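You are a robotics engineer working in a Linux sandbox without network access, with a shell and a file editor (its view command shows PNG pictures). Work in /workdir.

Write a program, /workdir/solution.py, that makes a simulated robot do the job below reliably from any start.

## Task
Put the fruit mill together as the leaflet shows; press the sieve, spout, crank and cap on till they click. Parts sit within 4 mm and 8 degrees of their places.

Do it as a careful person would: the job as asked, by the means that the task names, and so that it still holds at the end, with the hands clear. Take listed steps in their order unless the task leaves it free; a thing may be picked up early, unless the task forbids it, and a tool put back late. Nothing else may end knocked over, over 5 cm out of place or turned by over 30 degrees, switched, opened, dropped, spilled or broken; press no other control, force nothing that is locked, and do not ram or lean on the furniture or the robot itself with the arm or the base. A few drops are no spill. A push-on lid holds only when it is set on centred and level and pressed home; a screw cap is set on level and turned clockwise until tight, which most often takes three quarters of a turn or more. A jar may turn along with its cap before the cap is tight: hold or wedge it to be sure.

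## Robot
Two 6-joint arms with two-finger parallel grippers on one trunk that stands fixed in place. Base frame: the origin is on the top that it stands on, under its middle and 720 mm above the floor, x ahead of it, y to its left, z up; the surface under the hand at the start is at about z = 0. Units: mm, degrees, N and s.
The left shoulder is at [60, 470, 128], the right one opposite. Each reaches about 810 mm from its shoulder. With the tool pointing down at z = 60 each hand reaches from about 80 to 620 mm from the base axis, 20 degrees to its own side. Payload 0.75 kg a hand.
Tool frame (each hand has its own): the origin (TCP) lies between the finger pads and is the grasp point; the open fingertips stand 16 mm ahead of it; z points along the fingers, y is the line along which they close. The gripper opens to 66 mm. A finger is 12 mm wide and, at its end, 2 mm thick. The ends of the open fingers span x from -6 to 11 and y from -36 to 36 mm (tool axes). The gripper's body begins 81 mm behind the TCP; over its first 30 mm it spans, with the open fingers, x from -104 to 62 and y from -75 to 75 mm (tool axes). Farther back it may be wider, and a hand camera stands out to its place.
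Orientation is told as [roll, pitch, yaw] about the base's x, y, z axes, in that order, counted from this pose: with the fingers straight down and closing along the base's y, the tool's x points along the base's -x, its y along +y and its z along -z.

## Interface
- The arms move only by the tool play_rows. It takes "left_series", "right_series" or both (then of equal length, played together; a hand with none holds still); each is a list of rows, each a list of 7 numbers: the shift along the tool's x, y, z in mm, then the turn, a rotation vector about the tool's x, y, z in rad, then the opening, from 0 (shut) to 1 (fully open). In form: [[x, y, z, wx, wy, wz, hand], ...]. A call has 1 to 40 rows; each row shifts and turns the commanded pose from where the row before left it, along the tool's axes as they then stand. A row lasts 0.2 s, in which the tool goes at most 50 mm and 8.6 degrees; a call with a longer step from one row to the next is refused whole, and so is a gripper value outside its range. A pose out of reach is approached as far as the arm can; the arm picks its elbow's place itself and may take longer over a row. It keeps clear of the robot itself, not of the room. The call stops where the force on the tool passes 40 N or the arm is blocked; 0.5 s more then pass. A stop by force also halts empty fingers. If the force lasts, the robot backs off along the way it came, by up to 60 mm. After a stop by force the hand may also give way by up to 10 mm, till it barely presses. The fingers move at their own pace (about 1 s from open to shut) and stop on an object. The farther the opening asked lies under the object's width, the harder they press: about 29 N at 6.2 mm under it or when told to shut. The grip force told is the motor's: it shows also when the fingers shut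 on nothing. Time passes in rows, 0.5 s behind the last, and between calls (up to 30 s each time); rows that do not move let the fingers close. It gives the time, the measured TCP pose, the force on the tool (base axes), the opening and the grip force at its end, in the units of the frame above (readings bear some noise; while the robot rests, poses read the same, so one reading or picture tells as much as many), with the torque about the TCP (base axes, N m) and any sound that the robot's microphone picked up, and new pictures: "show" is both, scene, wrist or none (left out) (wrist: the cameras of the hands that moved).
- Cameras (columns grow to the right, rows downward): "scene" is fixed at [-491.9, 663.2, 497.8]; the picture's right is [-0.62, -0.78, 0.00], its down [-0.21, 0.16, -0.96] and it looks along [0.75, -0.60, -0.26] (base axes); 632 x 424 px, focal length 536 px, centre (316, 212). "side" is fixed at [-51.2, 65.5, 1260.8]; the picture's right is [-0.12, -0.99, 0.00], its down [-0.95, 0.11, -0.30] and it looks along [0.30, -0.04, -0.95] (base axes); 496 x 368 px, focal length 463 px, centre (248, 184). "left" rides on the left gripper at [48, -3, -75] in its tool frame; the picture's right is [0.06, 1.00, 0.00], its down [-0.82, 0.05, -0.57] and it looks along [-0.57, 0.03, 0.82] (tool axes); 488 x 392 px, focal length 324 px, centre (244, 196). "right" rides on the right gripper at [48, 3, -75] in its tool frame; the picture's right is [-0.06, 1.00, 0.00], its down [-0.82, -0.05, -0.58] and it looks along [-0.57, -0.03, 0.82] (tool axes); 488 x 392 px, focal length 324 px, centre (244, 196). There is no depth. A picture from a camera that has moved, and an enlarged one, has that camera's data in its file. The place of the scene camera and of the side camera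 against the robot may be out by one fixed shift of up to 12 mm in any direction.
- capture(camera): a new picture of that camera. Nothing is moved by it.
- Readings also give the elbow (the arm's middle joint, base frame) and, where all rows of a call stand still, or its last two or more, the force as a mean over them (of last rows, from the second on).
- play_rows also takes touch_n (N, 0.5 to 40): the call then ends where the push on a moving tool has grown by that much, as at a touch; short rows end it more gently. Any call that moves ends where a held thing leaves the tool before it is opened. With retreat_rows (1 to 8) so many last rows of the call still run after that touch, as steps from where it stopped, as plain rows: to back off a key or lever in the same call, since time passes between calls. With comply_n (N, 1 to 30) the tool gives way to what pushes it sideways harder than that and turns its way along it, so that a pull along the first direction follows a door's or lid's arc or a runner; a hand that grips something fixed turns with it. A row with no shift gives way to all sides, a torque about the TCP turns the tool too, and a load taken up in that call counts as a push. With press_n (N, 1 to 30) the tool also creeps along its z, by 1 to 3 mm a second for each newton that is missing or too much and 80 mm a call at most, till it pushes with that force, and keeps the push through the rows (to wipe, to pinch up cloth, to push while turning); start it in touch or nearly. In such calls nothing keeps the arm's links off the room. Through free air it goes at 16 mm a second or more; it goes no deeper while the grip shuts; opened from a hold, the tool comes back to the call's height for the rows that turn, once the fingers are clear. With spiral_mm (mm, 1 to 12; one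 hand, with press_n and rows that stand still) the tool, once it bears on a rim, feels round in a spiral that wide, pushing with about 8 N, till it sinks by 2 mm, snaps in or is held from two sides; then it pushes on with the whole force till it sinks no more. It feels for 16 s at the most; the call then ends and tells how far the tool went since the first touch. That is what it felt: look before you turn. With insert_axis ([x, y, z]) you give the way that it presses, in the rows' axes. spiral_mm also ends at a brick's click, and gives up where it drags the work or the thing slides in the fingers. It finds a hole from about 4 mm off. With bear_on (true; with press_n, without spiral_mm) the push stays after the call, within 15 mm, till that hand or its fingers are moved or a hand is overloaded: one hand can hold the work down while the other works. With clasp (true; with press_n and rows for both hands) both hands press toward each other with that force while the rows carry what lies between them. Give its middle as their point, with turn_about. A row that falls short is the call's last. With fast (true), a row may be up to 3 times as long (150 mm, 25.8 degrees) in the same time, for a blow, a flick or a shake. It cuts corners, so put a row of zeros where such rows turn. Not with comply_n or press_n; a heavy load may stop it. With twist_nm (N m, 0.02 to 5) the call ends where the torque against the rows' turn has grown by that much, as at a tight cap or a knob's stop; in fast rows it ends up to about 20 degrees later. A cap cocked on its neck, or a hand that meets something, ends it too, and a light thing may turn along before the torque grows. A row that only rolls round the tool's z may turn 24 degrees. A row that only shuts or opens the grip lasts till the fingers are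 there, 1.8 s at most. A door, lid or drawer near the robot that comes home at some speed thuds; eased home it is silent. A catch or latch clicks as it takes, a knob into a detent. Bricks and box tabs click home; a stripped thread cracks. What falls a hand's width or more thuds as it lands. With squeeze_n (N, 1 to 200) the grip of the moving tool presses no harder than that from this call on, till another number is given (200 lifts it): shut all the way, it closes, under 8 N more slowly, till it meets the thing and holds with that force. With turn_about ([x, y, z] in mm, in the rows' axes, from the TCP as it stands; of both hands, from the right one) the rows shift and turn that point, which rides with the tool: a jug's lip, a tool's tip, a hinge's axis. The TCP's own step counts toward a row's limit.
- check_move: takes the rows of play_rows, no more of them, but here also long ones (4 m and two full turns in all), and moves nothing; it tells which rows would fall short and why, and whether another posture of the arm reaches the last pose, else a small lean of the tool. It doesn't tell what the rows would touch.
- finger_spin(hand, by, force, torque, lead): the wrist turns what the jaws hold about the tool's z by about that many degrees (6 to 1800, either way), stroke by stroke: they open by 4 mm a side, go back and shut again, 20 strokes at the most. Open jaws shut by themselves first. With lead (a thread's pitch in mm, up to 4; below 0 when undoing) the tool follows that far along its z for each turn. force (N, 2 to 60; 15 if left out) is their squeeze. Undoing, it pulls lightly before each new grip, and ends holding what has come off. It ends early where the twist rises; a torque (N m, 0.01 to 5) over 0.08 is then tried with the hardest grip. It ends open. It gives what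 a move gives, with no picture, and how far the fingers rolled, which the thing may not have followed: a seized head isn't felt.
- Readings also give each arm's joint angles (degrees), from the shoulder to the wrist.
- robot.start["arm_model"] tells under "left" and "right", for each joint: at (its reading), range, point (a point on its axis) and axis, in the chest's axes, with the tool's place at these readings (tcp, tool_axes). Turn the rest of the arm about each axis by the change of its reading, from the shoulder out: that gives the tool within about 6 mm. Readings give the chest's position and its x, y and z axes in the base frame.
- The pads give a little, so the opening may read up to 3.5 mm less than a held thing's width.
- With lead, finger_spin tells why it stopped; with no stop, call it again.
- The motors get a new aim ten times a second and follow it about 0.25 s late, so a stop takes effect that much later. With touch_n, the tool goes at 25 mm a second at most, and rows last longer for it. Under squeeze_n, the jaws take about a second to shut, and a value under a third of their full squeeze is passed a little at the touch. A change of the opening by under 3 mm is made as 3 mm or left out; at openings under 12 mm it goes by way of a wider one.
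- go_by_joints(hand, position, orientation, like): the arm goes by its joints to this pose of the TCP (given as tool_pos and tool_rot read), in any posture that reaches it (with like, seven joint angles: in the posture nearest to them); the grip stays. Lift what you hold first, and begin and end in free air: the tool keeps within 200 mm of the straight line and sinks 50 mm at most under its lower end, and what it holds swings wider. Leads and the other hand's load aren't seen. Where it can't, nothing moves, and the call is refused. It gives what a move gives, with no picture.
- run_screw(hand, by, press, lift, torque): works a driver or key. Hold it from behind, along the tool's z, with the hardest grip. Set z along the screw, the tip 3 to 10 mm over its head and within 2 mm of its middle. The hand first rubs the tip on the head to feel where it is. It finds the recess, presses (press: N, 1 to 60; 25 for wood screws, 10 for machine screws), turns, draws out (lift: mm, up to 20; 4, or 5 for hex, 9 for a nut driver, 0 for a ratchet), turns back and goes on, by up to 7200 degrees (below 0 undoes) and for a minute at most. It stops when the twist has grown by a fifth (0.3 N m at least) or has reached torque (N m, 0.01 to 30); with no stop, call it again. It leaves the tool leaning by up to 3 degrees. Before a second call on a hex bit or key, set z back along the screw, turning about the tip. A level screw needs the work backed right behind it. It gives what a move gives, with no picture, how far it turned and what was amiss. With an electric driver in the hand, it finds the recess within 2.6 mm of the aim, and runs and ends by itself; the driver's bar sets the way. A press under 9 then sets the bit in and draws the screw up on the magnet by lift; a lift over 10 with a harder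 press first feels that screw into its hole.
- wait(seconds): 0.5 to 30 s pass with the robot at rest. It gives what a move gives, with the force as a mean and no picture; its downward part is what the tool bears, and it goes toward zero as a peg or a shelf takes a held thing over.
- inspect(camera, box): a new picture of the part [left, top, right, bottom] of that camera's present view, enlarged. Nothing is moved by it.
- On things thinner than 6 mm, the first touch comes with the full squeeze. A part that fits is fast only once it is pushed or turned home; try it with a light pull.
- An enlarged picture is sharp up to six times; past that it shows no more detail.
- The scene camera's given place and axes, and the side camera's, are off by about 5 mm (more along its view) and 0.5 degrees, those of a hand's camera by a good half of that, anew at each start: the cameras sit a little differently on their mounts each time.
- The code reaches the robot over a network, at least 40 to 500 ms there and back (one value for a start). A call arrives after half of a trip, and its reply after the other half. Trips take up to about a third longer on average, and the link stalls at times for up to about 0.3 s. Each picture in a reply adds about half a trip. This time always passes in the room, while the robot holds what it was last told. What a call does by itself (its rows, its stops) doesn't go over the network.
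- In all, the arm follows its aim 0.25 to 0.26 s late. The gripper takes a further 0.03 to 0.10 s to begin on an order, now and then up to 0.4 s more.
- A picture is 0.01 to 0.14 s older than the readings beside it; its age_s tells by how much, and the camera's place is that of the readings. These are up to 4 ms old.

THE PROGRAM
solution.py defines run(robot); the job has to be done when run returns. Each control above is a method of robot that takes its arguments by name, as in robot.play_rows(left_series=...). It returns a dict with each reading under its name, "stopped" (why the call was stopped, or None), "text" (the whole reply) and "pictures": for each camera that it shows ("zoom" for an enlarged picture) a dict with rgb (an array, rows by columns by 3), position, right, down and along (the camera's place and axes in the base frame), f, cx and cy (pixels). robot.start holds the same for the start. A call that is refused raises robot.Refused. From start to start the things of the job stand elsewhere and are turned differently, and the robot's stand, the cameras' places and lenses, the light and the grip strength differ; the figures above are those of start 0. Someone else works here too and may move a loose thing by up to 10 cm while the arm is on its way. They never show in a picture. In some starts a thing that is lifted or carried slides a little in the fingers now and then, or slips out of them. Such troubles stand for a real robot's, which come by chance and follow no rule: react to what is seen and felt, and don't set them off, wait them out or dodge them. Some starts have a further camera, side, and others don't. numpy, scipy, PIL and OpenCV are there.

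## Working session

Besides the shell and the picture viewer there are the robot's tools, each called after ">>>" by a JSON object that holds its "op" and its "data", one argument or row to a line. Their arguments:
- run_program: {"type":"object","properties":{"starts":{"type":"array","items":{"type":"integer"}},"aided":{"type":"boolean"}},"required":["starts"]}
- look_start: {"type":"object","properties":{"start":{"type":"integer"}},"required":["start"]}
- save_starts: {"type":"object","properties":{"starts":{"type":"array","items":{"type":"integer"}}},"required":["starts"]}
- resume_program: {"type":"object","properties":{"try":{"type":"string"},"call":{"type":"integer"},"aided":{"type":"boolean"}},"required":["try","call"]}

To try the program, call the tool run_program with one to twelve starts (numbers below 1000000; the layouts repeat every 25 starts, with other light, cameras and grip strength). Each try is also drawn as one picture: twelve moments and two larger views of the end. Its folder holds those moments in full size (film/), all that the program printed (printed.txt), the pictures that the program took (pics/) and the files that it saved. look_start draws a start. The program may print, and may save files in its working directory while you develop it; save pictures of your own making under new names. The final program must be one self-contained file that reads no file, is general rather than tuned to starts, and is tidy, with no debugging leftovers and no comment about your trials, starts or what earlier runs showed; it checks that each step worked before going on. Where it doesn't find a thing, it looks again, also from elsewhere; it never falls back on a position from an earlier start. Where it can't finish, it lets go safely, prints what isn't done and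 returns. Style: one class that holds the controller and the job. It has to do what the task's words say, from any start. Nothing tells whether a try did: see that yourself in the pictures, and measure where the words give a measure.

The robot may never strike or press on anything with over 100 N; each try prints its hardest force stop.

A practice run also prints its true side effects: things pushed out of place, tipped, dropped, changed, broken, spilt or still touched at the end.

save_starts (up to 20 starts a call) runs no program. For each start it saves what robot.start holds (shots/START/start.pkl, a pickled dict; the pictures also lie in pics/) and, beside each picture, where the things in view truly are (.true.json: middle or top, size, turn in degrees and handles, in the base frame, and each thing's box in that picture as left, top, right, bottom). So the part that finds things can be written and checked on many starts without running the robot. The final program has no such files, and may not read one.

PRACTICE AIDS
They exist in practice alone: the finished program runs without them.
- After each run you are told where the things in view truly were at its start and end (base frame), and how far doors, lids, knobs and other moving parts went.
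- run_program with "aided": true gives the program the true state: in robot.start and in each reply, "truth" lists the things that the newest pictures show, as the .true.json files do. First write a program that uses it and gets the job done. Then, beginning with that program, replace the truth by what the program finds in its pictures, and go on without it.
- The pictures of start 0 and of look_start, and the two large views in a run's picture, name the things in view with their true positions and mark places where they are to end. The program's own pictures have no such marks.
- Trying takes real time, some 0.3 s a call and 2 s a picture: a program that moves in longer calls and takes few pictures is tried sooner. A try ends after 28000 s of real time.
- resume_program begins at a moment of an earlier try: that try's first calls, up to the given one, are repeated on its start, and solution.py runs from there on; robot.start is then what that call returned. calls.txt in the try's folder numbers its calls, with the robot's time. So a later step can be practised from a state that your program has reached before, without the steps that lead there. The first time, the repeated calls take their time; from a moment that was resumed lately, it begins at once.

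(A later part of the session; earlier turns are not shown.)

>>> {"op": "run_program", "data": {
  "starts": [178,155,158,159,162,168]
}}

```text
start 178: the program ran to its end; ended at 1084 s after 452 calls; force stops 0; side effects: none; picture: runs/053_start178/film.png
truly, at the start (base frame, mm): pulp bowl middle [134.0, -261.0, 24.0], turned -14.0 degrees; peel cup middle [249.0, -198.0, 26.0], turned 95.0 degrees; auger middle [217.0, 22.0, 40.0], turned -94.0 degrees; mill seal middle [385.0, 101.0, 40.0], turned -11.0 degrees; brass collar middle [371.0, 46.0, 40.0], turned -122.0 degrees; hopper middle [414.0, -481.0, 45.0], turned -53.0 degrees; pusher middle [457.0, -374.0, 49.0], turned 165.0 degrees; cone sieve middle [295.0, 74.0, 40.0], turned 90.0 degrees; peel spout middle [298.0, -26.0, 40.0], turned 90.0 degrees; crank middle [426.0, -27.0, 41.0], turned 2.0 degrees; crank cap middle [451.0, 58.0, 40.0], turned 95.0 degrees; leaflet middle [634.0, 502.0, 133.0], turned -90.0 degrees; press handle middle [415.0, 312.0, 17.0], turned -90.0 degrees; drain disc middle [330.0, 322.0, 13.0], turned -90.0 degrees; washer middle [245.0, 332.0, 19.0], turned -90.0 degrees; cross beam middle [490.0, 272.0, 31.0], turned -90.0 degrees
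truly, at the end (base frame, mm): pulp bowl middle [357.0, -267.0, 32.0], turned 167.0 degrees; peel cup middle [357.0, -342.0, 34.0], turned -70.0 degrees; auger middle [355.0, -205.0, 104.0], turned -180.0 degrees; mill seal middle [355.0, -217.0, 104.0], turned -180.0 degrees; brass collar middle [355.0, -142.0, 104.0], turned -180.0 degrees; hopper middle [356.0, -185.0, 168.0], turned -122.0 degrees; pusher middle [356.0, -184.0, 186.0], turned -64.0 degrees; cone sieve middle [355.0, -264.0, 105.0], turned 179.0 degrees; peel spout middle [355.0, -314.0, 105.0], turned 1.0 degrees; crank middle [355.0, -105.0, 72.0], turned -12.0 degrees; crank cap middle [355.0, -112.0, 104.0], turned -180.0 degrees; hopper holder middle [416.0, -501.0, 11.0], turned -114.0 degrees; washer middle [245.0, 332.0, 19.0], turned -90.0 degrees; drain disc middle [330.0, 322.0, 13.0], turned -90.0 degrees; spindle middle [335.0, 207.0, 65.0], turned -90.0 degrees; press handle middle [415.0, 312.0, 17.0], turned -90.0 degrees
The mill is put together.
calls 452 real 796

start 155: the program ran to its end; ended at 1019 s after 439 calls; force stops 0; side effects: none; picture: runs/053_start155/film.png
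truly, at the start (base frame, mm): pulp bowl middle [233.0, -454.0, 24.0], turned 82.0 degrees; peel cup middle [217.0, -299.0, 26.0], turned -94.0 degrees; auger middle [211.0, -65.0, 40.0], turned -81.0 degrees; mill seal middle [357.0, 50.0, 40.0], turned 2.0 degrees; brass collar middle [357.0, -7.0, 40.0], turned -110.0 degrees; hopper middle [440.0, -417.0, 37.0], turned 164.0 degrees; pusher middle [117.0, -349.0, 49.0], turned 148.0 degrees; cone sieve middle [276.0, 4.0, 40.0], turned 103.0 degrees; peel spout middle [301.0, -94.0, 40.0], turned 103.0 degrees; crank middle [426.0, -66.0, 41.0], turned 14.0 degrees; crank cap middle [432.0, 22.0, 40.0], turned 108.0 degrees; press basket middle [295.0, 637.0, 38.0], turned -90.0 degrees; washer middle [245.0, 282.0, 19.0], turned -90.0 degrees; drain disc middle [330.0, 272.0, 13.0], turned -90.0 degrees; hopper holder middle [425.0, -555.0, 11.0], turned -90.0 degrees; press handle middle [415.0, 262.0, 17.0], turned -90.0 degrees
truly, at the end (base frame, mm): pulp bowl middle [357.0, -316.0, 32.0], turned 55.0 degrees; peel cup middle [356.0, -392.0, 34.0], turned 146.0 degrees; auger middle [355.0, -256.0, 104.0], turned -180.0 degrees; mill seal middle [355.0, -267.0, 104.0], turned -178.0 degrees; brass collar middle [355.0, -194.0, 104.0], turned -180.0 degrees; hopper middle [356.0, -235.0, 168.0], turned -43.0 degrees; pusher middle [356.0, -234.0, 186.0], turned 47.0 degrees; cone sieve middle [355.0, -314.0, 105.0], turned 1.0 degrees; peel spout middle [355.0, -364.0, 105.0], turned 9.0 degrees; crank middle [354.0, -156.0, 72.0], turned -5.0 degrees; crank cap middle [355.0, -163.0, 104.0], turned -1.0 degrees; press basket middle [295.0, 637.0, 38.0], turned -90.0 degrees; hopper holder middle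 [425.0, -555.0, 11.0], turned -90.0 degrees; washer middle [245.0, 282.0, 19.0], turned -90.0 degrees; drain disc middle [330.0, 272.0, 13.0], turned -90.0 degrees; press handle middle [415.0, 262.0, 17.0], turned -90.0 degrees
The mill is put together.
calls 439 real 795

start 158: the program ran to its end; ended at 910 s after 417 calls; force stops 0; side effects: none; picture: runs/053_start158/film.png
truly, at the start (base frame, mm): pulp bowl middle [161.0, -105.0, 24.0], turned 173.0 degrees; peel cup middle [365.0, -363.0, 26.0], turned -72.0 degrees; auger middle [116.0, 65.0, 40.0], turned -93.0 degrees; mill seal middle [282.0, 148.0, 40.0], turned -10.0 degrees; brass collar middle [269.0, 92.0, 40.0], turned -121.0 degrees; hopper middle [403.0, -251.0, 31.0], turned 80.0 degrees; pusher middle [185.0, -303.0, 49.0], turned 49.0 degrees; cone sieve middle [193.0, 120.0, 40.0], turned 91.0 degrees; peel spout middle [198.0, 19.0, 40.0], turned 91.0 degrees; crank middle [325.0, 21.0, 41.0], turned 3.0 degrees; crank cap middle [349.0, 106.0, 40.0], turned 97.0 degrees; drying rack middle [243.0, 71.0, 17.0], turned -87.0 degrees; spindle middle [285.0, 257.0, 65.0], turned -90.0 degrees; leaflet middle [557.0, -168.0, 133.0], turned -91.0 degrees; wing nut middle [365.0, 254.0, 19.0], turned -90.0 degrees; wing nut middle [200.0, 254.0, 19.0], turned -90.0 degrees
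truly, at the end (base frame, mm): pulp bowl middle [304.0, -215.0, 32.0], turned -10.0 degrees; peel cup middle [304.0, -291.0, 34.0], turned -113.0 degrees; auger middle [305.0, -156.0, 104.0], turned -180.0 degrees; mill seal middle [305.0, -167.0, 104.0], turned 0.0 degrees; brass collar middle [305.0, -94.0, 104.0], turned -180.0 degrees; hopper middle [304.0, -137.0, 168.0], turned -144.0 degrees; pusher middle [304.0, -137.0, 186.0], turned 49.0 degrees; cone sieve middle [305.0, -214.0, 105.0], turned 0.0 degrees; peel spout middle [305.0, -264.0, 105.0], turned 8.0 degrees; crank middle [303.0, -56.0, 72.0], turned -1.0 degrees; crank cap middle [305.0, -63.0, 104.0], turned -180.0 degrees; spindle middle [285.0, 257.0, 65.0], turned -90.0 degrees; drain disc middle [280.0, 372.0, 13.0], turned -90.0 degrees; hopper holder middle [375.0, -455.0, 11.0], turned -90.0 degrees; washer middle [195.0, 382.0, 19.0], turned -90.0 degrees; parts board middle [318.0, 322.0, 20.0], turned -90.0 degrees
The mill is put together.
calls 417 real 746

start 159: the program ran to its end; ended at 944 s after 428 calls; force stops 0; side effects: none; picture: runs/053_start159/film.png
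truly, at the start (base frame, mm): pulp bowl middle [234.0, -467.0, 24.0], turned 5.0 degrees; peel cup middle [230.0, -308.0, 26.0], turned -66.0 degrees; auger middle [209.0, 21.0, 40.0], turned -90.0 degrees; mill seal middle [371.0, 111.0, 40.0], turned -7.0 degrees; brass collar middle [362.0, 55.0, 40.0], turned -119.0 degrees; hopper middle [475.0, -291.0, 31.0], turned -50.0 degrees; pusher middle [451.0, -434.0, 49.0], turned 101.0 degrees; cone sieve middle [284.0, 78.0, 40.0], turned 94.0 degrees; peel spout middle [294.0, -22.0, 40.0], turned 94.0 degrees; crank middle [421.0, -14.0, 41.0], turned 6.0 degrees; crank cap middle [440.0, 72.0, 40.0], turned 99.0 degrees; hopper holder middle [425.0, -505.0, 11.0], turned -90.0 degrees; leaflet middle [634.0, 502.0, 133.0], turned -90.0 degrees; press handle middle [415.0, 312.0, 17.0], turned -90.0 degrees; drain disc middle [330.0, 322.0, 13.0], turned -90.0 degrees; washer middle [245.0, 332.0, 19.0], turned -90.0 degrees
truly, at the end (base frame, mm): pulp bowl middle [356.0, -267.0, 32.0], turned -142.0 degrees; peel cup middle [356.0, -342.0, 34.0], turned -97.0 degrees; auger middle [355.0, -205.0, 104.0], turned 180.0 degrees; mill seal middle [355.0, -217.0, 104.0], turned -180.0 degrees; brass collar middle [355.0, -143.0, 104.0], turned 180.0 degrees; hopper middle [356.0, -186.0, 168.0], turned -20.0 degrees; pusher middle [357.0, -186.0, 186.0], turned -8.0 degrees; cone sieve middle [355.0, -264.0, 105.0], turned 173.0 degrees; peel spout middle [355.0, -314.0, 105.0], turned 16.0 degrees; crank middle [355.0, -105.0, 72.0], turned -155.0 degrees; crank cap middle [355.0, -112.0, 104.0], turned -179.0 degrees; washer middle [245.0, 332.0, 19.0], turned -90.0 degrees; hopper holder middle [425.0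, -505.0, 11.0], turned -90.0 degrees; drain disc middle [330.0, 322.0, 13.0], turned -90.0 degrees; spindle middle [335.0, 207.0, 65.0], turned -90.0 degrees; press handle middle [415.0, 312.0, 17.0], turned -90.0 degrees
The mill is put together.
calls 428 real 706

start 162: the program ran to its end; ended at 998 s after 407 calls; force stops 0; side effects: none; picture: runs/053_start162/film.png
truly, at the start (base frame, mm): pulp bowl middle [393.0, -213.0, 24.0], turned -27.0 degrees; peel cup middle [186.0, -151.0, 26.0], turned -83.0 degrees; auger middle [93.0, 63.0, 40.0], turned -94.0 degrees; mill seal middle [261.0, 142.0, 40.0], turned -11.0 degrees; brass collar middle [248.0, 87.0, 40.0], turned -122.0 degrees; hopper middle [450.0, -463.0, 31.0], turned -143.0 degrees; pusher middle [15.0, -269.0, 49.0], turned -125.0 degrees; cone sieve middle [172.0, 116.0, 40.0], turned 90.0 degrees; peel spout middle [175.0, 15.0, 40.0], turned 90.0 degrees; crank middle [302.0, 15.0, 41.0], turned 2.0 degrees; crank cap middle [327.0, 99.0, 40.0], turned 95.0 degrees; drying rack middle [221.0, 66.0, 17.0], turned -88.0 degrees; spindle middle [285.0, 257.0, 65.0], turned -90.0 degrees; wing nut middle [365.0, 254.0, 19.0], turned -90.0 degrees; wing nut middle [200.0, 254.0, 19.0], turned -90.0 degrees; leaflet middle [568.0, -169.0, 133.0], turned -90.0 degrees
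truly, at the end (base frame, mm): pulp bowl middle [303.0, -215.0, 32.0], turned -92.0 degrees; peel cup middle [304.0, -292.0, 34.0], turned 27.0 degrees; auger middle [305.0, -156.0, 104.0], turned -180.0 degrees; mill seal middle [305.0, -167.0, 104.0], turned 0.0 degrees; brass collar middle [305.0, -94.0, 104.0], turned -180.0 degrees; hopper middle [304.0, -136.0, 168.0], turned -151.0 degrees; pusher middle [303.0, -135.0, 186.0], turned -155.0 degrees; cone sieve middle [305.0, -214.0, 105.0], turned 0.0 degrees; peel spout middle [305.0, -264.0, 105.0], turned 2.0 degrees; crank middle [305.0, -56.0, 72.0], turned -11.0 degrees; crank cap middle [305.0, -63.0, 104.0], turned -180.0 degrees; hopper holder middle [315.0, -441.0, 11.0], turned -78.0 degrees; spindle middle [285.0, 257.0, 65.0], turned -90.0 degrees; drain disc middle [280.0, 372.0, 13.0], turned -90.0 degrees; washer middle [195.0, 382.0, 19.0], turned -90.0 degrees; parts board middle [317.0, 322.0, 20.0], turned -90.0 degrees
The mill is put together.
calls 407 real 790

start 168: the program ran to its end; ended at 937 s after 435 calls; force stops 0; side effects: none; picture: runs/053_start168/film.png
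truly, at the start (base frame, mm): pulp bowl middle [152.0, -276.0, 24.0], turned -126.0 degrees; peel cup middle [270.0, -323.0, 26.0], turned 46.0 degrees; auger middle [180.0, -59.0, 40.0], turned -94.0 degrees; mill seal middle [348.0, 21.0, 40.0], turned -11.0 degrees; brass collar middle [334.0, -35.0, 40.0], turned -122.0 degrees; hopper middle [230.0, -578.0, 37.0], turned 61.0 degrees; pusher middle [346.0, -449.0, 57.0], turned 131.0 degrees; cone sieve middle [258.0, -6.0, 40.0], turned 90.0 degrees; peel spout middle [262.0, -107.0, 40.0], turned 90.0 degrees; crank middle [389.0, -107.0, 41.0], turned 2.0 degrees; crank cap middle [414.0, -22.0, 40.0], turned 95.0 degrees; press basket middle [295.0, 587.0, 38.0], turned -90.0 degrees; juice beaker middle [250.0, 677.0, 21.0], turned -90.0 degrees; juice pan middle [441.0, 602.0, 12.0], turned -90.0 degrees; washer middle [245.0, 232.0, 19.0], turned -90.0 degrees; pressing plate middle [365.0, 694.0, 16.0], turned -90.0 degrees
truly, at the end (base frame, mm): pulp bowl middle [356.0, -365.0, 32.0], turned -92.0 degrees; peel cup middle [357.0, -442.0, 34.0], turned -13.0 degrees; auger middle [355.0, -306.0, 104.0], turned -180.0 degrees; mill seal middle [355.0, -317.0, 104.0], turned -178.0 degrees; brass collar middle [355.0, -244.0, 104.0], turned -180.0 degrees; hopper middle [356.0, -286.0, 168.0], turned 48.0 degrees; pusher middle [357.0, -285.0, 186.0], turned 60.0 degrees; cone sieve middle [355.0, -364.0, 105.0], turned 1.0 degrees; peel spout middle [355.0, -414.0, 105.0], turned 176.0 degrees; crank middle [353.0, -206.0, 72.0], turned -3.0 degrees; crank cap middle [355.0, -213.0, 104.0], turned -171.0 degrees; press basket middle [295.0, 587.0, 38.0], turned -90.0 degrees; hopper holder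 middle [425.0, -605.0, 11.0], turned -90.0 degrees; juice beaker middle [250.0, 677.0, 21.0], turned -90.0 degrees; juice pan middle [441.0, 602.0, 12.0], turned -90.0 degrees; washer middle [245.0, 232.0, 19.0], turned -90.0 degrees
The mill is put together.
calls 435 real 705
```

```bash
cd /workdir; ls; cat build.py; wc src/*; cat src/z_run.py
```

```text
all_cal.pkl
all_cal2.pkl
all_cal3.pkl
build.py
calib.py
dev.py
devtail.py
e1.py
e2.py
ed.py
ev.sh
exp2_base.py
exp_base.py
finger.pkl
geo_all.py
geo_loose.py
geo_mill.py
geo_rack.py
kin.py
layouts.pkl
lg.sh
mill_cal.pkl
mk.sh
mkexp.py
mont.py
off.py
p1.py
p2.py
p3.py
pics
plot_sweeps.py
rack_cal.pkl
rack_cams.pkl
raw.py
replay.py
runs
shots
sm.py
solution.py
src
src_v1
src_v2
src_v3
st1.py
start0
t1.py
t10.py
t11.py
t12.py
t13.py
t14.py
t15.py
t16.out
t16.py
t17.py
t18.py
t19.py
t2.py
t20.py
t21.py
t22.py
t23.py
t24.py
t25.py
t26.py
t27.py
t28.py
t3.py
t30.py
t31.py
t32.py
t33.py
t34.py
t4.py
t40.py
t41.py
t42.py
t43.py
t44.py
t5.py
t6.py
t7.py
t8.py
t9.py
tab.py
tri.py
x1.py
x10.py
x11.py
x12.py
x13.py
x14.py
x15.py
x16.py
x17.py
x18.py
x2.py
x3.py
x4.py
x5.py
x6.py
x7.py
x8.py
x9.py
import sys,glob
src=''.join(open(f).read() for f in sorted(glob.glob('/workdir/src/[a-y]_*.py')))
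if len(sys.argv)>1: src+=open('/workdir/devtail.py').read()+open(sys.argv[1]).read()
else: src+=open('/workdir/src/z_run.py').read()
compile(src,'solution.py','exec')
open('/workdir/solution.py','w').write(src)
   243   1389   9745 src/a_geom.py
   213   1440  10033 src/b_vision.py
   172   1203   9026 src/b_vision2.py
   216   1637  13170 src/c_things.py
   199   1431   9928 src/d_arm.py
   255   1862  13643 src/e_plans.py
   294   1900  16172 src/f_job.py
   608   3708  31840 src/g_job.py
     4      3     45 src/z_run.py
  2204  14573 113602 total


def run(robot):
    Assembler(robot).run()
```

```bash
cd /workdir; cat src/a_geom.py src/b_vision.py src/b_vision2.py
```

```text
import itertools
import re
import time
from types import SimpleNamespace as Bag

import cv2
import numpy as np
from scipy.spatial import ConvexHull
from scipy.spatial.transform import Rotation

# ---------------------------------------------------------------- rigid motions
EX, EY, EZ = np.eye(3)


def vec(*values):
    return np.array(values, float)


def unit(v):
    v = np.asarray(v, float)
    return v / np.maximum(np.linalg.norm(v, axis=-1, keepdims=True), 1e-12)


def norm(v):
    return float(np.linalg.norm(v))


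def rotation(rotvec):
    return cv2.Rodrigues(np.asarray(rotvec, float))[0]


def rotvec(R):
    return Rotation.from_matrix(R).as_rotvec()


def about(axis, degrees):
    return rotation(unit(axis) * np.radians(degrees))


def angle(a, b):
    return float(np.degrees(np.arctan2(norm(np.cross(a, b)), np.dot(a, b))))


def swing(a, b):
    """The least rotation that takes direction a to direction b."""
    axis = np.cross(a, b)
    return about(axis if norm(axis) > 1e-9 else np.cross(a, EX + 0.3 * EY), angle(a, b))


def pose(p=(0, 0, 0), R=None):
    T = np.eye(4)
    T[:3, 3] = p
    if R is not None:
        T[:3, :3] = R
    return T


def inverse(T):
    return pose(-T[:3, :3].T @ T[:3, 3], T[:3, :3].T)


def apply(T, points):
    return np.asarray(points, float) @ T[:3, :3].T + T[:3, 3]


def nudge(step, pivot):
    """The motion that turns by step[3:] (rad) about pivot and shifts by step[:3]."""
    R = rotation(step[3:])
    return pose(pivot + step[:3] - R @ pivot, R)


def nudge_between(A, B, pivot):
    """The step for which nudge(step, pivot) @ A is B."""
    D = B @ inverse(A)
    return np.r_[apply(D, pivot) - pivot, rotvec(D[:3, :3])]


def cross(a, b):
    a, b = np.broadcast_arrays(a, b)
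    return np.stack([a[..., 1] * b[..., 2] - a[..., 2] * b[..., 1], a[..., 2] * b[..., 0] - a[..., 0] * b[..., 2],
                     a[..., 0] * b[..., 1] - a[..., 1] * b[..., 0]], -1)


def dots(a, b):
    return np.einsum('...i,...i', a, b)


# ---------------------------------------------------------------- solids and the edges that they show
def lathe(profile, at=None, weight=1.0):
    """A solid of revolution round z. Profile: (r, z[, edge weight]), anticlockwise in the r-z plane."""
    at = np.eye(4) if at is None else at
    rz = np.array([p[:2] for p in profile], float)
    closed = np.allclose(rz[0], rz[-1])
    run = unit(np.diff(rz, axis=0))
    normal = np.c_[run[:, 1], -run[:, 0]]
    rims = []
    for i in range(0 if closed else 1, len(rz) - 1):
        w = weight * (profile[i][2] if len(profile[i]) > 2 else 1.0)
        r, z = rz[i]
        if w <= 0 or r <= 0:
            continue
        count = 4 * int(4.3 + r * 0.61)
        a = (np.arange(count) + 0.37 * i) * 2 * np.pi / count
        out = np.c_[np.cos(a), np.sin(a), 0 * a]
        n1, n2 = (out * n[0] + EZ * n[1] for n in (normal[i - 1], normal[i]))
        convex = run[i - 1, 0] * run[i, 1] - run[i - 1, 1] * run[i, 0] > 0
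        rims.append(np.c_[out * r + EZ * z, cross(EZ, out), n1, n2, np.tile([convex, 0, w], (count, 1))])
    walls = []
    for i in range(len(run)):
        length = norm(rz[i + 1] - rz[i])
        if normal[i, 0] > 0.3 and length > 2.4:
            count = int(length / 2.63) + 1
            for t in (np.arange(count) + 0.5) / count:
                walls.append(np.r_[rz[i] + t * (rz[i + 1] - rz[i]), normal[i], weight])
    middle = (rz[:, 1].min() + rz[:, 1].max()) / 2
    return Bag(kind='lathe', at=at, back=inverse(at), rz=rz, rims=np.vstack(rims) if rims else np.zeros((0, 15)),
               walls=np.array(walls).reshape(-1, 5), centre=apply(at, EZ * middle),
               radius=np.hypot(rz[:, 0], rz[:, 1] - middle).max())


def hull(points, weight=1.0, fillet=0.0, spacing=4.1, at=None):
    """A convex solid; its edges may be rounded."""
    at = np.eye(4) if at is None else at
    points = np.asarray(points, float)
    h = ConvexHull(points)
    rims = {}
    for f, (simplex, others) in enumerate(zip(h.simplices, h.neighbors)):
        for k, g in enumerate(others):
            i, j = sorted(np.delete(simplex, k))
            n1, n2 = sorted((h.equations[f, :3], h.equations[g, :3]), key=lambda n: tuple(n.round(3)))
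            if n1 @ n2 < 0.94 and weight > 0:
                count = int(norm(points[j] - points[i]) / spacing) + 1
                t = (np.arange(count)[:, None] + 0.5) / count
                core = points[i] + t * (points[j] - points[i]) - fillet * (n1 + n2) / (1 + n1 @ n2)
                rest = np.r_[unit(points[j] - points[i]), n1, n2, 1, fillet, weight]
                rims[i, j] = np.c_[core, np.tile(rest, (count, 1))]
    planes = np.unique(h.equations.round(6), axis=0)
    planes[:, 3] += 0.5 * fillet
    centre = (points.min(0) + points.max(0)) / 2
    return Bag(kind='hull', at=at, back=inverse(at), planes=planes, points=points,
               rims=np.vstack([rims[k] for k in sorted(rims)]) if rims else np.zeros((0, 15)),
               centre=apply(at, centre), radius=np.linalg.norm(points - centre, axis=1).max())


def block(xs, ys, zs, **options):
    return hull([(x, y, z) for x in xs for y in ys for z in zs], **options)


def cord(points, radius, weight=1.0):
    """A round bead laid along a curve."""
    points = np.asarray(points, float)
    centre = points.mean(0)
    return Bag(kind='cord', at=np.eye(4), back=np.eye(4), points=points, run=unit(np.gradient(points, axis=0)),
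               r=np.broadcast_to(radius, len(points)), weight=weight, rims=np.zeros((0, 15)), centre=centre,
               radius=np.linalg.norm(points - centre, axis=1).max() + np.max(radius))


def placed(solid, T):
    return Bag(**{**vars(solid), 'at': T @ solid.at, 'back': inverse(T @ solid.at), 'centre': apply(T, solid.centre)})


def outline(solid, eye):
    """Points, tangents, weights (0 where turned away) and outward normals (0 on creases) of edges seen from eye."""
    eye = apply(solid.back, eye)
    e = solid.rims
    P, T, n1, n2 = e[:, :3], e[:, 3:6], e[:, 6:9], e[:, 9:12]
    sight = unit(eye - P)
    f1, f2 = dots(n1, sight) > 0, dots(n2, sight) > 0
    limb = (f1 != f2) & (e[:, 12] > 0)
    side = unit(cross(T, sight))
    side *= np.sign(dots(side, n1 + n2))[:, None]
    P = P + e[:, 13:14] * np.where(limb[:, None], side, unit(n1 + n2))
    found = [(P, T, e[:, 14] * ((f1 & f2) | limb), side * limb[:, None])]
    if solid.kind == 'lathe' and len(solid.walls):
        r, z, nr, nz, w = solid.walls.T
        c = (r - nz * (eye[2] - z) / nr) / max(np.hypot(eye[0], eye[1]), 1e-6)
        for sign in (1, -1):
            a = np.arctan2(eye[1], eye[0]) + sign * np.arccos(np.clip(c, -1, 1))
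            co, si = np.cos(a), np.sin(a)
            found.append((np.c_[r * co, r * si, z], np.c_[-nz * co, -nz * si, nr], w * (abs(c) < 0.98),
                          np.c_[nr * co, nr * si, nz]))
    if solid.kind == 'cord':
        sight = unit(eye - solid.points)
        side = unit(cross(solid.run, sight))
        for sign in (1, -1):
            found.append((solid.points + sign * side * solid.r[:, None], solid.run,
                          solid.weight * (abs(dots(sight, solid.run)) < 0.93), sign * side))
    P, T, W, N = (np.concatenate(x) for x in zip(*found))
    R = solid.at[:3, :3].T
    return apply(solid.at, P), T @ R, W, N @ R


def shades(solid, points, eye):
    """Which of the points the solid hides from eye."""
    hidden = np.zeros(len(points), bool)
    way = eye - points
    t = np.clip(dots(solid.centre - points, way) / dots(way, way), 0, 1)
    near = np.flatnonzero(np.linalg.norm(points + t[:, None] * way - solid.centre, axis=1) < solid.radius)
    if not len(near):
        return hidden
    P = apply(solid.back, points[near])
    D = apply(solid.back, eye) - P
    with np.errstate(all='ignore'):
        if solid.kind == 'hull':
            height = P @ solid.planes[:, :3].T + solid.planes[:, 3]
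            rate = D @ solid.planes[:, :3].T
            t = -height / rate
            enter = np.where(rate < 0, t, 0).max(1).clip(0)
            leave = np.where(rate > 0, t, 1).min(1).clip(None, 1)
            hidden[near] = enter < leave
        elif solid.kind == 'cord':
            D = unit(D)
            along = solid.points @ D.T - dots(P, D)
            square = dots(solid.points, solid.points)[:, None] - 2 * solid.points @ P.T + dots(P, P) - along ** 2
            hidden[near] = ((along > 0) & (square < solid.r[:, None] ** 2)).any(0)
        else:
            (r0, z0), (r1, z1) = solid.rz[:-1].T[:, :, None], solid.rz[1:].T[:, :, None]
            flat = abs(z1 - z0) < 1e-6
            slope = np.where(flat, 0, (r1 - r0) / (z1 - z0))
            pp, pd, dd = dots(P[:, :2], P[:, :2]), dots(P[:, :2], D[:, :2]), dots(D[:, :2], D[:, :2])
            r, dr = r0 + slope * (P[:, 2] - z0), slope * D[:, 2]
            a, b = dd - dr * dr, pd - r * dr
            root = np.sqrt(b * b - a * (pp - r * r))
            t = (z0 - P[:, 2]) / D[:, 2]
            square = pp + 2 * t * pd + t * t * dd
            hit = flat & (t > 0) & (t < 1) & ((square - r0 * r0) * (square - r1 * r1) < 0)
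            for t in ((-b + root) / a, (-b - root) / a):
                z = P[:, 2] + t * D[:, 2]
                hit |= ~flat & (t > 0) & (t < 1) & ((z - z0) * (z - z1) <= 0)
            hidden[near] = hit.any(0)
    return hidden


def concealed(bodies, points, eye):
    """Which of the points lie behind any of the bodies, given as (solids, pose)."""
    hidden = np.zeros(len(points), bool)
    for solids, T in bodies:
        back = inverse(T)
        P, e = apply(back, points), apply(back, eye)
        for solid in solids:
            rest = np.flatnonzero(~hidden)
            hidden[rest] = shades(solid, P[rest], e)
    return hidden


# ---------------------------------------------------------------- pictures, and fitting solids to their edges
OPPONENT = np.array([[0.34, 0.4, 0.26], [0.8, -0.8, 0], [0.4, 0.4, -0.8]], np.float32)


def make_view(picture):
    axes = np.c_[picture['right'], picture['down'], picture['along']].astype(float)
    u, _, vt = np.linalg.svd(axes)
    rgb = np.asarray(picture['rgb'])[..., :3]
    smooth = cv2.GaussianBlur(rgb.astype(np.float32), (0, 0), 0.7)
    mixed = cv2.transform(np.sqrt(smooth + 6) * 20, OPPONENT)
    gx, gy = (cv2.Scharr(mixed, cv2.CV_32F, *d, scale=1 / 32) for d in ((1, 0), (0, 1)))
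    noise = float(np.percentile(np.sqrt((gx * gx + gy * gy).sum(2))[::3, ::3], 30))
    return Bag(rgb=rgb, smooth=smooth, T=pose(picture['position'], u @ vt), f=float(picture['f']),
               centre=vec(picture['cx'], picture['cy']) - 0.5, size=vec(rgb.shape[1], rgb.shape[0]),
               gx=gx, gy=gy, floor=max(1.5, 2.0 * noise), mask=None, maps={}, hand=[], tone=None)


def project(view, points, T=None):
    c = apply(inverse(view.T if T is None else T), points)
    return view.centre + view.f * c[..., :2] / np.maximum(c[..., 2:], 1e-3), c[..., 2]


def rays(view, pixels):
    xy = (np.asarray(pixels, float) - view.centre) / view.f
    return unit(np.concatenate([xy, np.ones(xy.shape[:-1] + (1,))], -1)) @ view.T[:3, :3].T


def at_height(view, pixels, z):
    d = rays(view, pixels)
    return view.T[:3, 3] + d * ((z - view.T[2, 3]) / np.minimum(d[..., 2:], -1e-6))


def in_picture(view, uv, depth, margin=3):
    """Which points lie in the picture and, if they are well past the fingertips, beside the fingers."""
    ok = (depth > 20) & (uv >= margin).all(-1) & (uv <= view.size - 1 - margin).all(-1)
    if view.mask is not None:
        at = np.where(ok[..., None], uv, 0).round().astype(int)
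        ok &= ~view.mask[at[..., 1], at[..., 0]] | (depth < 115)
    return ok


def all_edges(bodies, eye):
    found = []
    for k, (solids, T) in enumerate(bodies):
        local = apply(inverse(T), eye)
        P, D, W, N = (np.concatenate(x) for x in zip(*(outline(s, local) for s in solids)))
        found.append((apply(T, P), D @ T[:3, :3].T, W, N @ T[:3, :3].T, np.full(len(W), k)))
    return [np.concatenate(x) for x in zip(*found)]


def visible_edges(view, bodies, others=(), margin=3):
    """The edges of the bodies that the view should show."""
    eye = view.T[:3, 3]
    P, D, W, N, owner = all_edges(bodies, eye)
    uv, depth = project(view, P)
    sight = unit(eye - P)
    keep = np.flatnonzero((W > 0) & in_picture(view, uv, depth, margin) & (abs(dots(sight, D)) < 0.97))
    lifted = P[keep] + 0.12 * N[keep] + 0.6 * sight[keep]
    keep = keep[~concealed(list(bodies) + view.hand + list(others), lifted, eye)]
    return Bag(P=P[keep], D=D[keep], W=W[keep], N=N[keep], owner=owner[keep], index=keep)


def in_plane(view, P, D):
    """Pixels of edge points, their unit normals in the picture and the pixels moved per mm of shift."""
    R = view.T[:3, :3]
    c, d = (P - view.T[:3, 3]) @ R, D @ R
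    z = np.maximum(c[:, 2:], 1.0)
    xy = c[:, :2] / z
    run = unit(d[:, :2] - xy * d[:, 2:])
    n = np.c_[run[:, 1], -run[:, 0]]
    return view.centre + view.f * xy, n, np.c_[n, -dots(n, xy)] @ R.T * (view.f / z)


def sample(image, points):
    points = points.astype(np.float32)
    return cv2.remap(image, points[..., 0], points[..., 1], cv2.INTER_LINEAR, borderMode=cv2.BORDER_REPLICATE)


def edge_marks(view, uv, n, reach, count=4):
    """Along each normal, the offsets and merits (0 to 1) of the best edges that run the same way."""
    steps = np.arange(-np.ceil(reach) - 1, np.ceil(reach) + 1.01, 0.5)
    line = uv[:, None] + steps[:, None] * n[:, None]
    run = np.c_[-n[:, 1], n[:, 0]][:, None]
    gx, gy = (sum(sample(g, line + k * run) for k in (-1.5, 0, 1.5)) / 3 for g in (view.gx, view.gy))
    nx, ny = n[:, :1, None].astype(np.float32), n[:, 1:, None].astype(np.float32)
    across, along = gx * nx + gy * ny, gy * nx - gx * ny
    across, along = dots(across, across), dots(along, along)
    g = np.sqrt(across)
    a, b, c = g[:, :-2], g[:, 1:-1], g[:, 2:]
    merit = (across / (across + 8 * along + view.floor ** 2) * g / (g + 1.5 * view.floor))[:, 1:-1]
    merit = merit * ((b > a) & (b >= c))
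    offset = steps[1:-1] + 0.25 * (a - c) / np.minimum(a - 2 * b + c, -1e-6) * (merit > 0)
    best = np.argsort(-merit, axis=1)[:, :count]
    return np.take_along_axis(offset, best, 1), np.take_along_axis(merit, best, 1)


def weigh(miss, merit, spread):
    """Each edge point's best mark and the trust in it."""
    score = merit / (1 + (miss / spread) ** 2) ** 2
    pick = score.argmax(1)[:, None]
    return np.take_along_axis(miss, pick, 1)[:, 0], np.take_along_axis(score, pick, 1)[:, 0]


def stiffness(shift, turn, R=None):
    """The information matrix of a pose known to so many mm and degrees along or about the axes R."""
    R = np.eye(3) if R is None else R
    B = np.kron(np.eye(2), R)
    sigma = np.r_[np.broadcast_to(shift, 3), np.radians(np.broadcast_to(turn, 3))]
    return B @ np.diag(sigma ** -2.0) @ B.T


def settle(views, edges, prior, pivot, start=None, reaches=(6, 3, 2)):
    """The motion of the edges (one set per view) that lays them best on the pictures' edges."""
    M = np.eye(4) if start is None else start
    data = np.zeros((6, 6))
    for reach in reaches:
        lines = []
        for view, e in zip(views, edges):
            if len(e.P):
                uv, n, _ = in_plane(view, apply(M, e.P), e.D @ M[:3, :3].T)
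                lines.append((view, e, uv, n) + edge_marks(view, uv, n, reach))
        for spread in (0.7 * reach, 0.5 * reach, 0.4 * reach):
            data, pull = np.zeros((6, 6)), np.zeros(6)
            centre = apply(M, pivot)
            for view, e, uv, n, offset, merit in lines:
                P = apply(M, e.P)
                now, _, gain = in_plane(view, P, e.D @ M[:3, :3].T)
                miss, trust = weigh(offset - dots(now - uv, n)[:, None], merit, spread)
                J = np.c_[gain, cross(P - centre, gain)]
                Jw = J.T * (trust * e.W / (0.6 + spread) ** 2)
                data += Jw @ J
                pull += Jw @ miss
            step = np.linalg.solve(data + prior, pull - prior @ nudge_between(np.eye(4), M, pivot))
            M = nudge(step, centre) @ M
    return M, data


def backing(view, e, M=None, spread=1.0):
    """How well the picture bears out each edge point, from 0 to 1."""
    if not len(e.P):
        return np.zeros(0)
    M = np.eye(4) if M is None else M
    uv, n, _ = in_plane(view, apply(M, e.P), e.D @ M[:3, :3].T)
    return weigh(*edge_marks(view, uv, n, 2 * spread), spread)[1] * in_picture(view, uv, np.full(len(uv), 99), 1)


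def edge_maps(view, blur):
    """For 12 directions, how near each pixel is to an edge that faces that way, in hundredths."""
    if blur not in view.maps:
        gx, gy = (cv2.GaussianBlur(g, (0, 0), 0.6) for g in (view.gx, view.gy))
        xx, yy, xy = dots(gx, gx), dots(gy, gy), dots(gx, gy)
        disc = cv2.getStructuringElement(cv2.MORPH_ELLIPSE, (2 * blur + 1,) * 2)
        maps = []
        for a in np.arange(12) * np.pi / 12:
            c, s = np.float32(np.cos(a)), np.float32(np.sin(a))
            across = np.maximum(c * c * xx + 2 * c * s * xy + s * s * yy, 0)
            merit = across / (across + 8 * np.maximum(xx + yy - across, 0) + np.float32(4 * view.floor ** 2))
            merit = cv2.GaussianBlur(cv2.dilate(cv2.GaussianBlur(merit, (0, 0), 0.8), disc), (0, 0), 0.3 + 0.5 * blur)
            maps.append(np.rint(100 * merit - 70 * cv2.blur(merit, (15 + 8 * blur,) * 2)).astype(np.int8))
        maps = np.array(maps)
        if view.mask is not None:
            maps[:, view.mask] = 0
        maps[:, [0, -1]] = maps[:, :, [0, -1]] = 0
        view.maps[blur] = maps
    return view.maps[blur]


def map_score(view, uv, n, weights, blur):
    """The sum of the edge maps under sets of points (the last but one axis of uv counts the points)."""
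    facing = np.round(np.arctan2(n[..., 1], n[..., 0]) * 12 / np.pi).astype(int) % 12
    at = np.clip(uv + 0.5, 0, view.size - 1).astype(int)
    return edge_maps(view, blur)[facing, at[..., 1], at[..., 0]] @ weights


def thin(e, count):
    keep = np.unique(np.linspace(0, len(e.P) - 1, min(count, len(e.P))).astype(int))
    return Bag(**{k: v[keep] for k, v in vars(e).items()})


def peaks(scores, places, apart, count):
    """The indices of the best scores that lie apart from each other."""
    scores, found = np.array(scores, float), []
    while len(found) < count and np.isfinite(scores.max()):
        found.append(int(scores.argmax()))
        scores[np.linalg.norm(places - places[found[-1]], axis=1) < apart] = -np.inf
    return found


def slide_over(view, e, reach, rolls, scales, tint, count=4):
    """Motions of the edges, as the camera sees them, that bring them near the picture's edges and their own colour."""
    e = thin(e, 260)
    uv, n, _ = in_plane(view, e.P, e.D)
    middle, eye = e.P.mean(0), view.T[:3, 3]
    centre = project(view, middle)[0]
    pace = 2 if reach < 30 else 3
    grid = np.mgrid[-reach:reach + 1:pace, -reach:reach + 1:pace].reshape(2, -1).T.astype(float)
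    grid = grid[np.linalg.norm(grid, axis=1) <= reach + 1]
    cases = [(roll, scale) for roll in rolls for scale in scales]
    scores = []
    for roll, scale in cases:
        R = about(EZ, roll)[:2, :2]
        scores.append(map_score(view, (centre + scale * (uv - centre) @ R.T) + grid[:, None], n @ R.T, e.W, pace - 1))
    scores = np.clip(scores, 0, None) * (0.1 + np.minimum(tint(grid), 0.6))
    motions = []
    for k in peaks(scores.max(0), grid, 2.6 * pace, count):
        roll, scale = cases[scores[:, k].argmax()]
        sight = unit(middle - eye)
        closer = nudge(np.r_[(middle - eye) * (1 / scale - 1), sight * np.radians(roll)], middle)
        R = swing(sight, rays(view, centre + grid[k]))
        motions.append(pose(eye - R @ eye, R) @ closer)
    return motions


def match(views, thing, T, prior, others=(), reach=0, rolls=(0,), scales=(1,), pivot=None):
    """Lays a thing, thought to be at T, on its edges. Reach: how many pixels off it may be."""
    pivot = apply(T, thing.middle) if pivot is None else pivot
    edges = [visible_edges(v, [(thing.solids, T)], others) for v in views]
    found = Bag(T=T, score=0.0, points=0, H=np.zeros((6, 6)), pivot=pivot)
    if sum(len(e.P) for e in edges) < 25:
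        return found
    M = np.eye(4)
    if reach:
        few = [thin(e, 300) for e in edges]
        best = int(np.argmax([len(e.P) * v.f / norm(pivot - v.T[:3, 3]) for v, e in zip(views, edges)]))
        starts = [M] + slide_over(views[best], edges[best], reach, rolls, scales,
                                  lambda shifts: tinted(views[best], thing, T, others, shifts))
        ends = [settle(views, few, prior, pivot, start, (7, 4, 3))[0] for start in starts]
        M = max(ends, key=lambda M: sum(backing(v, e, M, 1.5) @ e.W for v, e in zip(views, few))
                * (0.1 + min(tinted(views[best], thing, M @ T, others), 0.6)))
    for reaches in ((5, 3), (3, 2)):
        edges = [thin(visible_edges(v, [(thing.solids, M @ T)], others), 700) for v in views]
        back = inverse(M)
        edges = [Bag(P=apply(back, e.P), D=e.D @ back[:3, :3].T, W=e.W) for e in edges]
        M, found.H = settle(views, edges, prior, pivot, M, reaches)
    found.T, found.pivot, found.points = M @ T, apply(M, pivot), sum(len(e.P) for e in edges)
    found.score = sum(backing(v, e, M) @ e.W for v, e in zip(views, edges)) / (sum(e.W.sum() for e in edges) + 8)
    return found


# Against the table's colour: the mean and spread of log(r / g) and log(b / g), and the range of log(g).
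TINTS = dict(blue=(-0.3, 0.14, 0.25, 0.12, -9, 9), yellow=(0.16, 0.1, -1.1, 0.33, -9, 9), red=(0.95, 0.3, -0.06, 0.14, -9, 9),
             wood=(0.24, 0.08, -0.38, 0.1, -9, 9), white=(0, 0.06, -0.04, 0.07, 0.04, 9), steel=(0, 0.08, 0, 0.1, -9, 9),
             brass=(0.27, 0.12, -0.85, 0.25, -9, 9), rust=(0.75, 0.22, -0.25, 0.15, -9, 9),
             brown=(0.45, 0.13, -0.25, 0.12, -9, 9), black=(0, 0.15, 0, 0.18, -9, -0.55))
OPPOSITES = dict(bare='wood', dull='white')


def table_tone(views, places):
    """The logarithm of the table's colour, from the commonest grey at these places."""
    found = []
    for view in views:
        uv, depth = project(view, places)
        found.append(np.log(sample(view.smooth, uv[None])[0][in_picture(view, uv, depth)] + 8))
    found = np.vstack(found)
    hue = found[:, ::2] - found[:, 1:2]
    centre = vec(0.03, -0.1)
    for width in (0.25, 0.15, 0.1, 0.07, 0.07):
        weight = np.exp(-dots(hue - centre, hue - centre) / width ** 2) * (found[:, 1] > np.log(60))
        centre = weight @ hue / (weight.sum() + 1e-9)
    return np.r_[centre[0], 0, centre[1]] + np.median(found[weight >= 0.5 * weight.max(), 1])


def tint_at(view, name, pixels):
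    """How much each of the pixels looks like the tint, from 0 to 1."""
    if name in OPPOSITES:
        return 1 - tint_at(view, OPPOSITES[name], pixels)
    if name not in view.maps:
        r, g, b = np.moveaxis(np.log(view.smooth + 8) - view.tone.astype(np.float32), -1, 0)
        a0, sa, b0, sb, low, high = TINTS[name]
        like = np.exp(-(((r - g - a0) / sa) ** 2 + ((b - g - b0) / sb) ** 2) ** 2 / 12)
        like *= np.clip(0.5 + np.minimum(g - low, high - g) / 0.2, 0, 1)
        view.maps[name] = np.rint(255 * cv2.GaussianBlur(like.astype(np.float32), (0, 0), 1.0)).astype(np.uint8)
    return sample(view.maps[name], pixels) / 255


def shown_at(views, middles, radius, others):
    """For each view, the indices of the places that it shows."""
    shown = []
    for view in views:
        uv, depth = project(view, middles)
        margin = view.f * radius / np.maximum(depth, 50)
        near = np.flatnonzero((depth > 0) & (abs(uv - view.centre) < view.size / 2 + margin[:, None]).all(1))
        shown.append(near[~concealed(others, middles[near], view.T[:3, 3])])
    return shown


def mean_over(views, shown, places, marks, value):
    """For each place, the mean of value(view, points, pixels) over marks and views; near views count most."""
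    total, count = np.zeros(len(places)), np.zeros(len(places))
    for view, near in zip(views, shown):
        if len(near):
            points = places[near, None] + marks
            uv, depth = project(view, points)
            weight = in_picture(view, uv, depth) * np.minimum(view.f / np.maximum(depth, 50), 1.0) ** 2
            total[near] += dots(value(view, points, uv), weight)
            count[near] += weight.sum(1)
    return total / (count + 0.07 * len(marks))


def colour_score(views, thing, R, places, shown=None):
    """How well the pictures' colours fit the thing, turned by R, at each of the places (0 to 1)."""
    shown = shown or [np.arange(len(places))] * len(views)

    def likeness(name, marks):
        return mean_over(views, shown, places, marks, lambda view, _, uv: tint_at(view, name, uv))

    scores = [0.05 + 0.95 * likeness(name, marks @ R.T) for name, marks in thing.colours.items()]
    score = np.prod(scores, 0) ** (1 / len(scores))
    if thing.halo:
        score *= 1 - 0.8 * likeness(next(iter(thing.colours)), R @ thing.middle + band(thing.radius + 15, [0], 12))
    return score


def tinted(view, thing, T, others, shifts=None):
    """How much a part's place in the view, or each shift of it, shows its chief colour (1 where that tells nothing)."""
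    if getattr(thing, 'place', None) is None or 'white' in thing.colours:
        return 1.0
    name, marks = next(iter(thing.colours.items()))
    points = apply(T, marks)
    uv, depth = project(view, points)
    uv = uv[in_picture(view, uv, depth) & ~concealed(view.hand + list(others), points, view.T[:3, 3])]
    if len(uv) < 3:
        return 1.0
    if shifts is None:
        return tint_at(view, name, uv[None]).mean()
    return tint_at(view, name, uv + shifts[:, None]).mean(1)


def edge_score(views, thing, R, places, shown):
    """How well the edges that the thing shows from above fit the pictures, at each of the places."""
    P, D, W, _, _ = all_edges([(thing.solids, pose(R=R))], 900 * EZ)
    keep = np.flatnonzero((W > 0.5) & (abs(D[:, 2]) < 0.9))
    keep = keep[~concealed([(thing.solids, pose(R=R))], P[keep] + EZ, 900 * EZ)]
    keep = keep[np.linspace(0, len(keep) - 1, 40).astype(int)]

    def nearness(view, points, uv):
        run = project(view, points + D[keep])[0] - uv
        facing = np.round(np.arctan2(-run[..., 0], run[..., 1]) * 12 / np.pi).astype(int) % 12
        at = np.clip(uv + 0.5, 0, view.size - 1).astype(int)
        return edge_maps(view, 3)[facing, at[..., 1], at[..., 0]] / 100

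    return mean_over(views, shown, places, P[keep], nearness).clip(0)


def candidates(views, thing, turns, places, count, others=(), by_edges=True):
    """The poses, resting on the table, that fit the pictures best."""
    offsets = [-EZ * (thing.corners @ R[2]).min() - vec(1, 1, 0) * (R @ thing.middle) for R in turns]
    name, marks = next(iter(thing.colours.items()))
    spread = np.vstack([marks @ R.T + offset for R, offset in zip(turns, offsets)])
    blur = Bag(colours={name: spread[::len(spread) // 30 + 1]}, middle=spread.mean(0), radius=thing.radius, halo=thing.halo)
    rough = np.concatenate([colour_score(views, blur, np.eye(3), some, shown_at(views, some + blur.middle, thing.radius, others))
                            for some in np.array_split(places, len(places) // 3000 + 1)])
    places = places[np.argsort(-rough)[:700]]
    shown = shown_at(views, places + blur.middle, thing.radius, others)
    poses, scores = [], []
    for R, offset in zip(turns, offsets):
        score = colour_score(views, thing, R, places + offset, shown)
        if by_edges:
            score *= 0.03 + edge_score(views, thing, R, places + offset, shown)
        for k in peaks(score, places, 0.5 * thing.radius, count):
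            poses.append(pose(places[k] + offset, R))
            scores.append(score[k])
    ends = np.array([np.r_[apply(T, thing.middle), thing.radius * T[:3, 2], thing.radius * T[:3, 0] * (not thing.round)]
                     for T in poses])
    return [poses[k] for k in peaks(scores, ends, 0.5 * thing.radius, count)]


def floor_grid(xs, ys, pace):
    return patch(np.arange(*xs, pace), np.arange(*ys, pace), 0)


def around(places, middle, radius):
    return places[np.linalg.norm((places - middle)[:, :2], axis=1) < radius]


def best_views(views, thing, T, count, others=()):
    """The views that show most of a thing, and largest."""
    points, worth = apply(T, thing.corners[::len(thing.corners) // 40 + 1]), []
    for view in views:
        uv, depth = project(view, points)
        shown = in_picture(view, uv, depth) & ~concealed(others, points, view.T[:3, 3])
        worth.append(shown.mean() ** 2 * view.f / max(depth.mean(), 100))
    return [views[k] for k in np.argsort(worth)[::-1][:count] if worth[k] > 0.15 * max(worth)]
```

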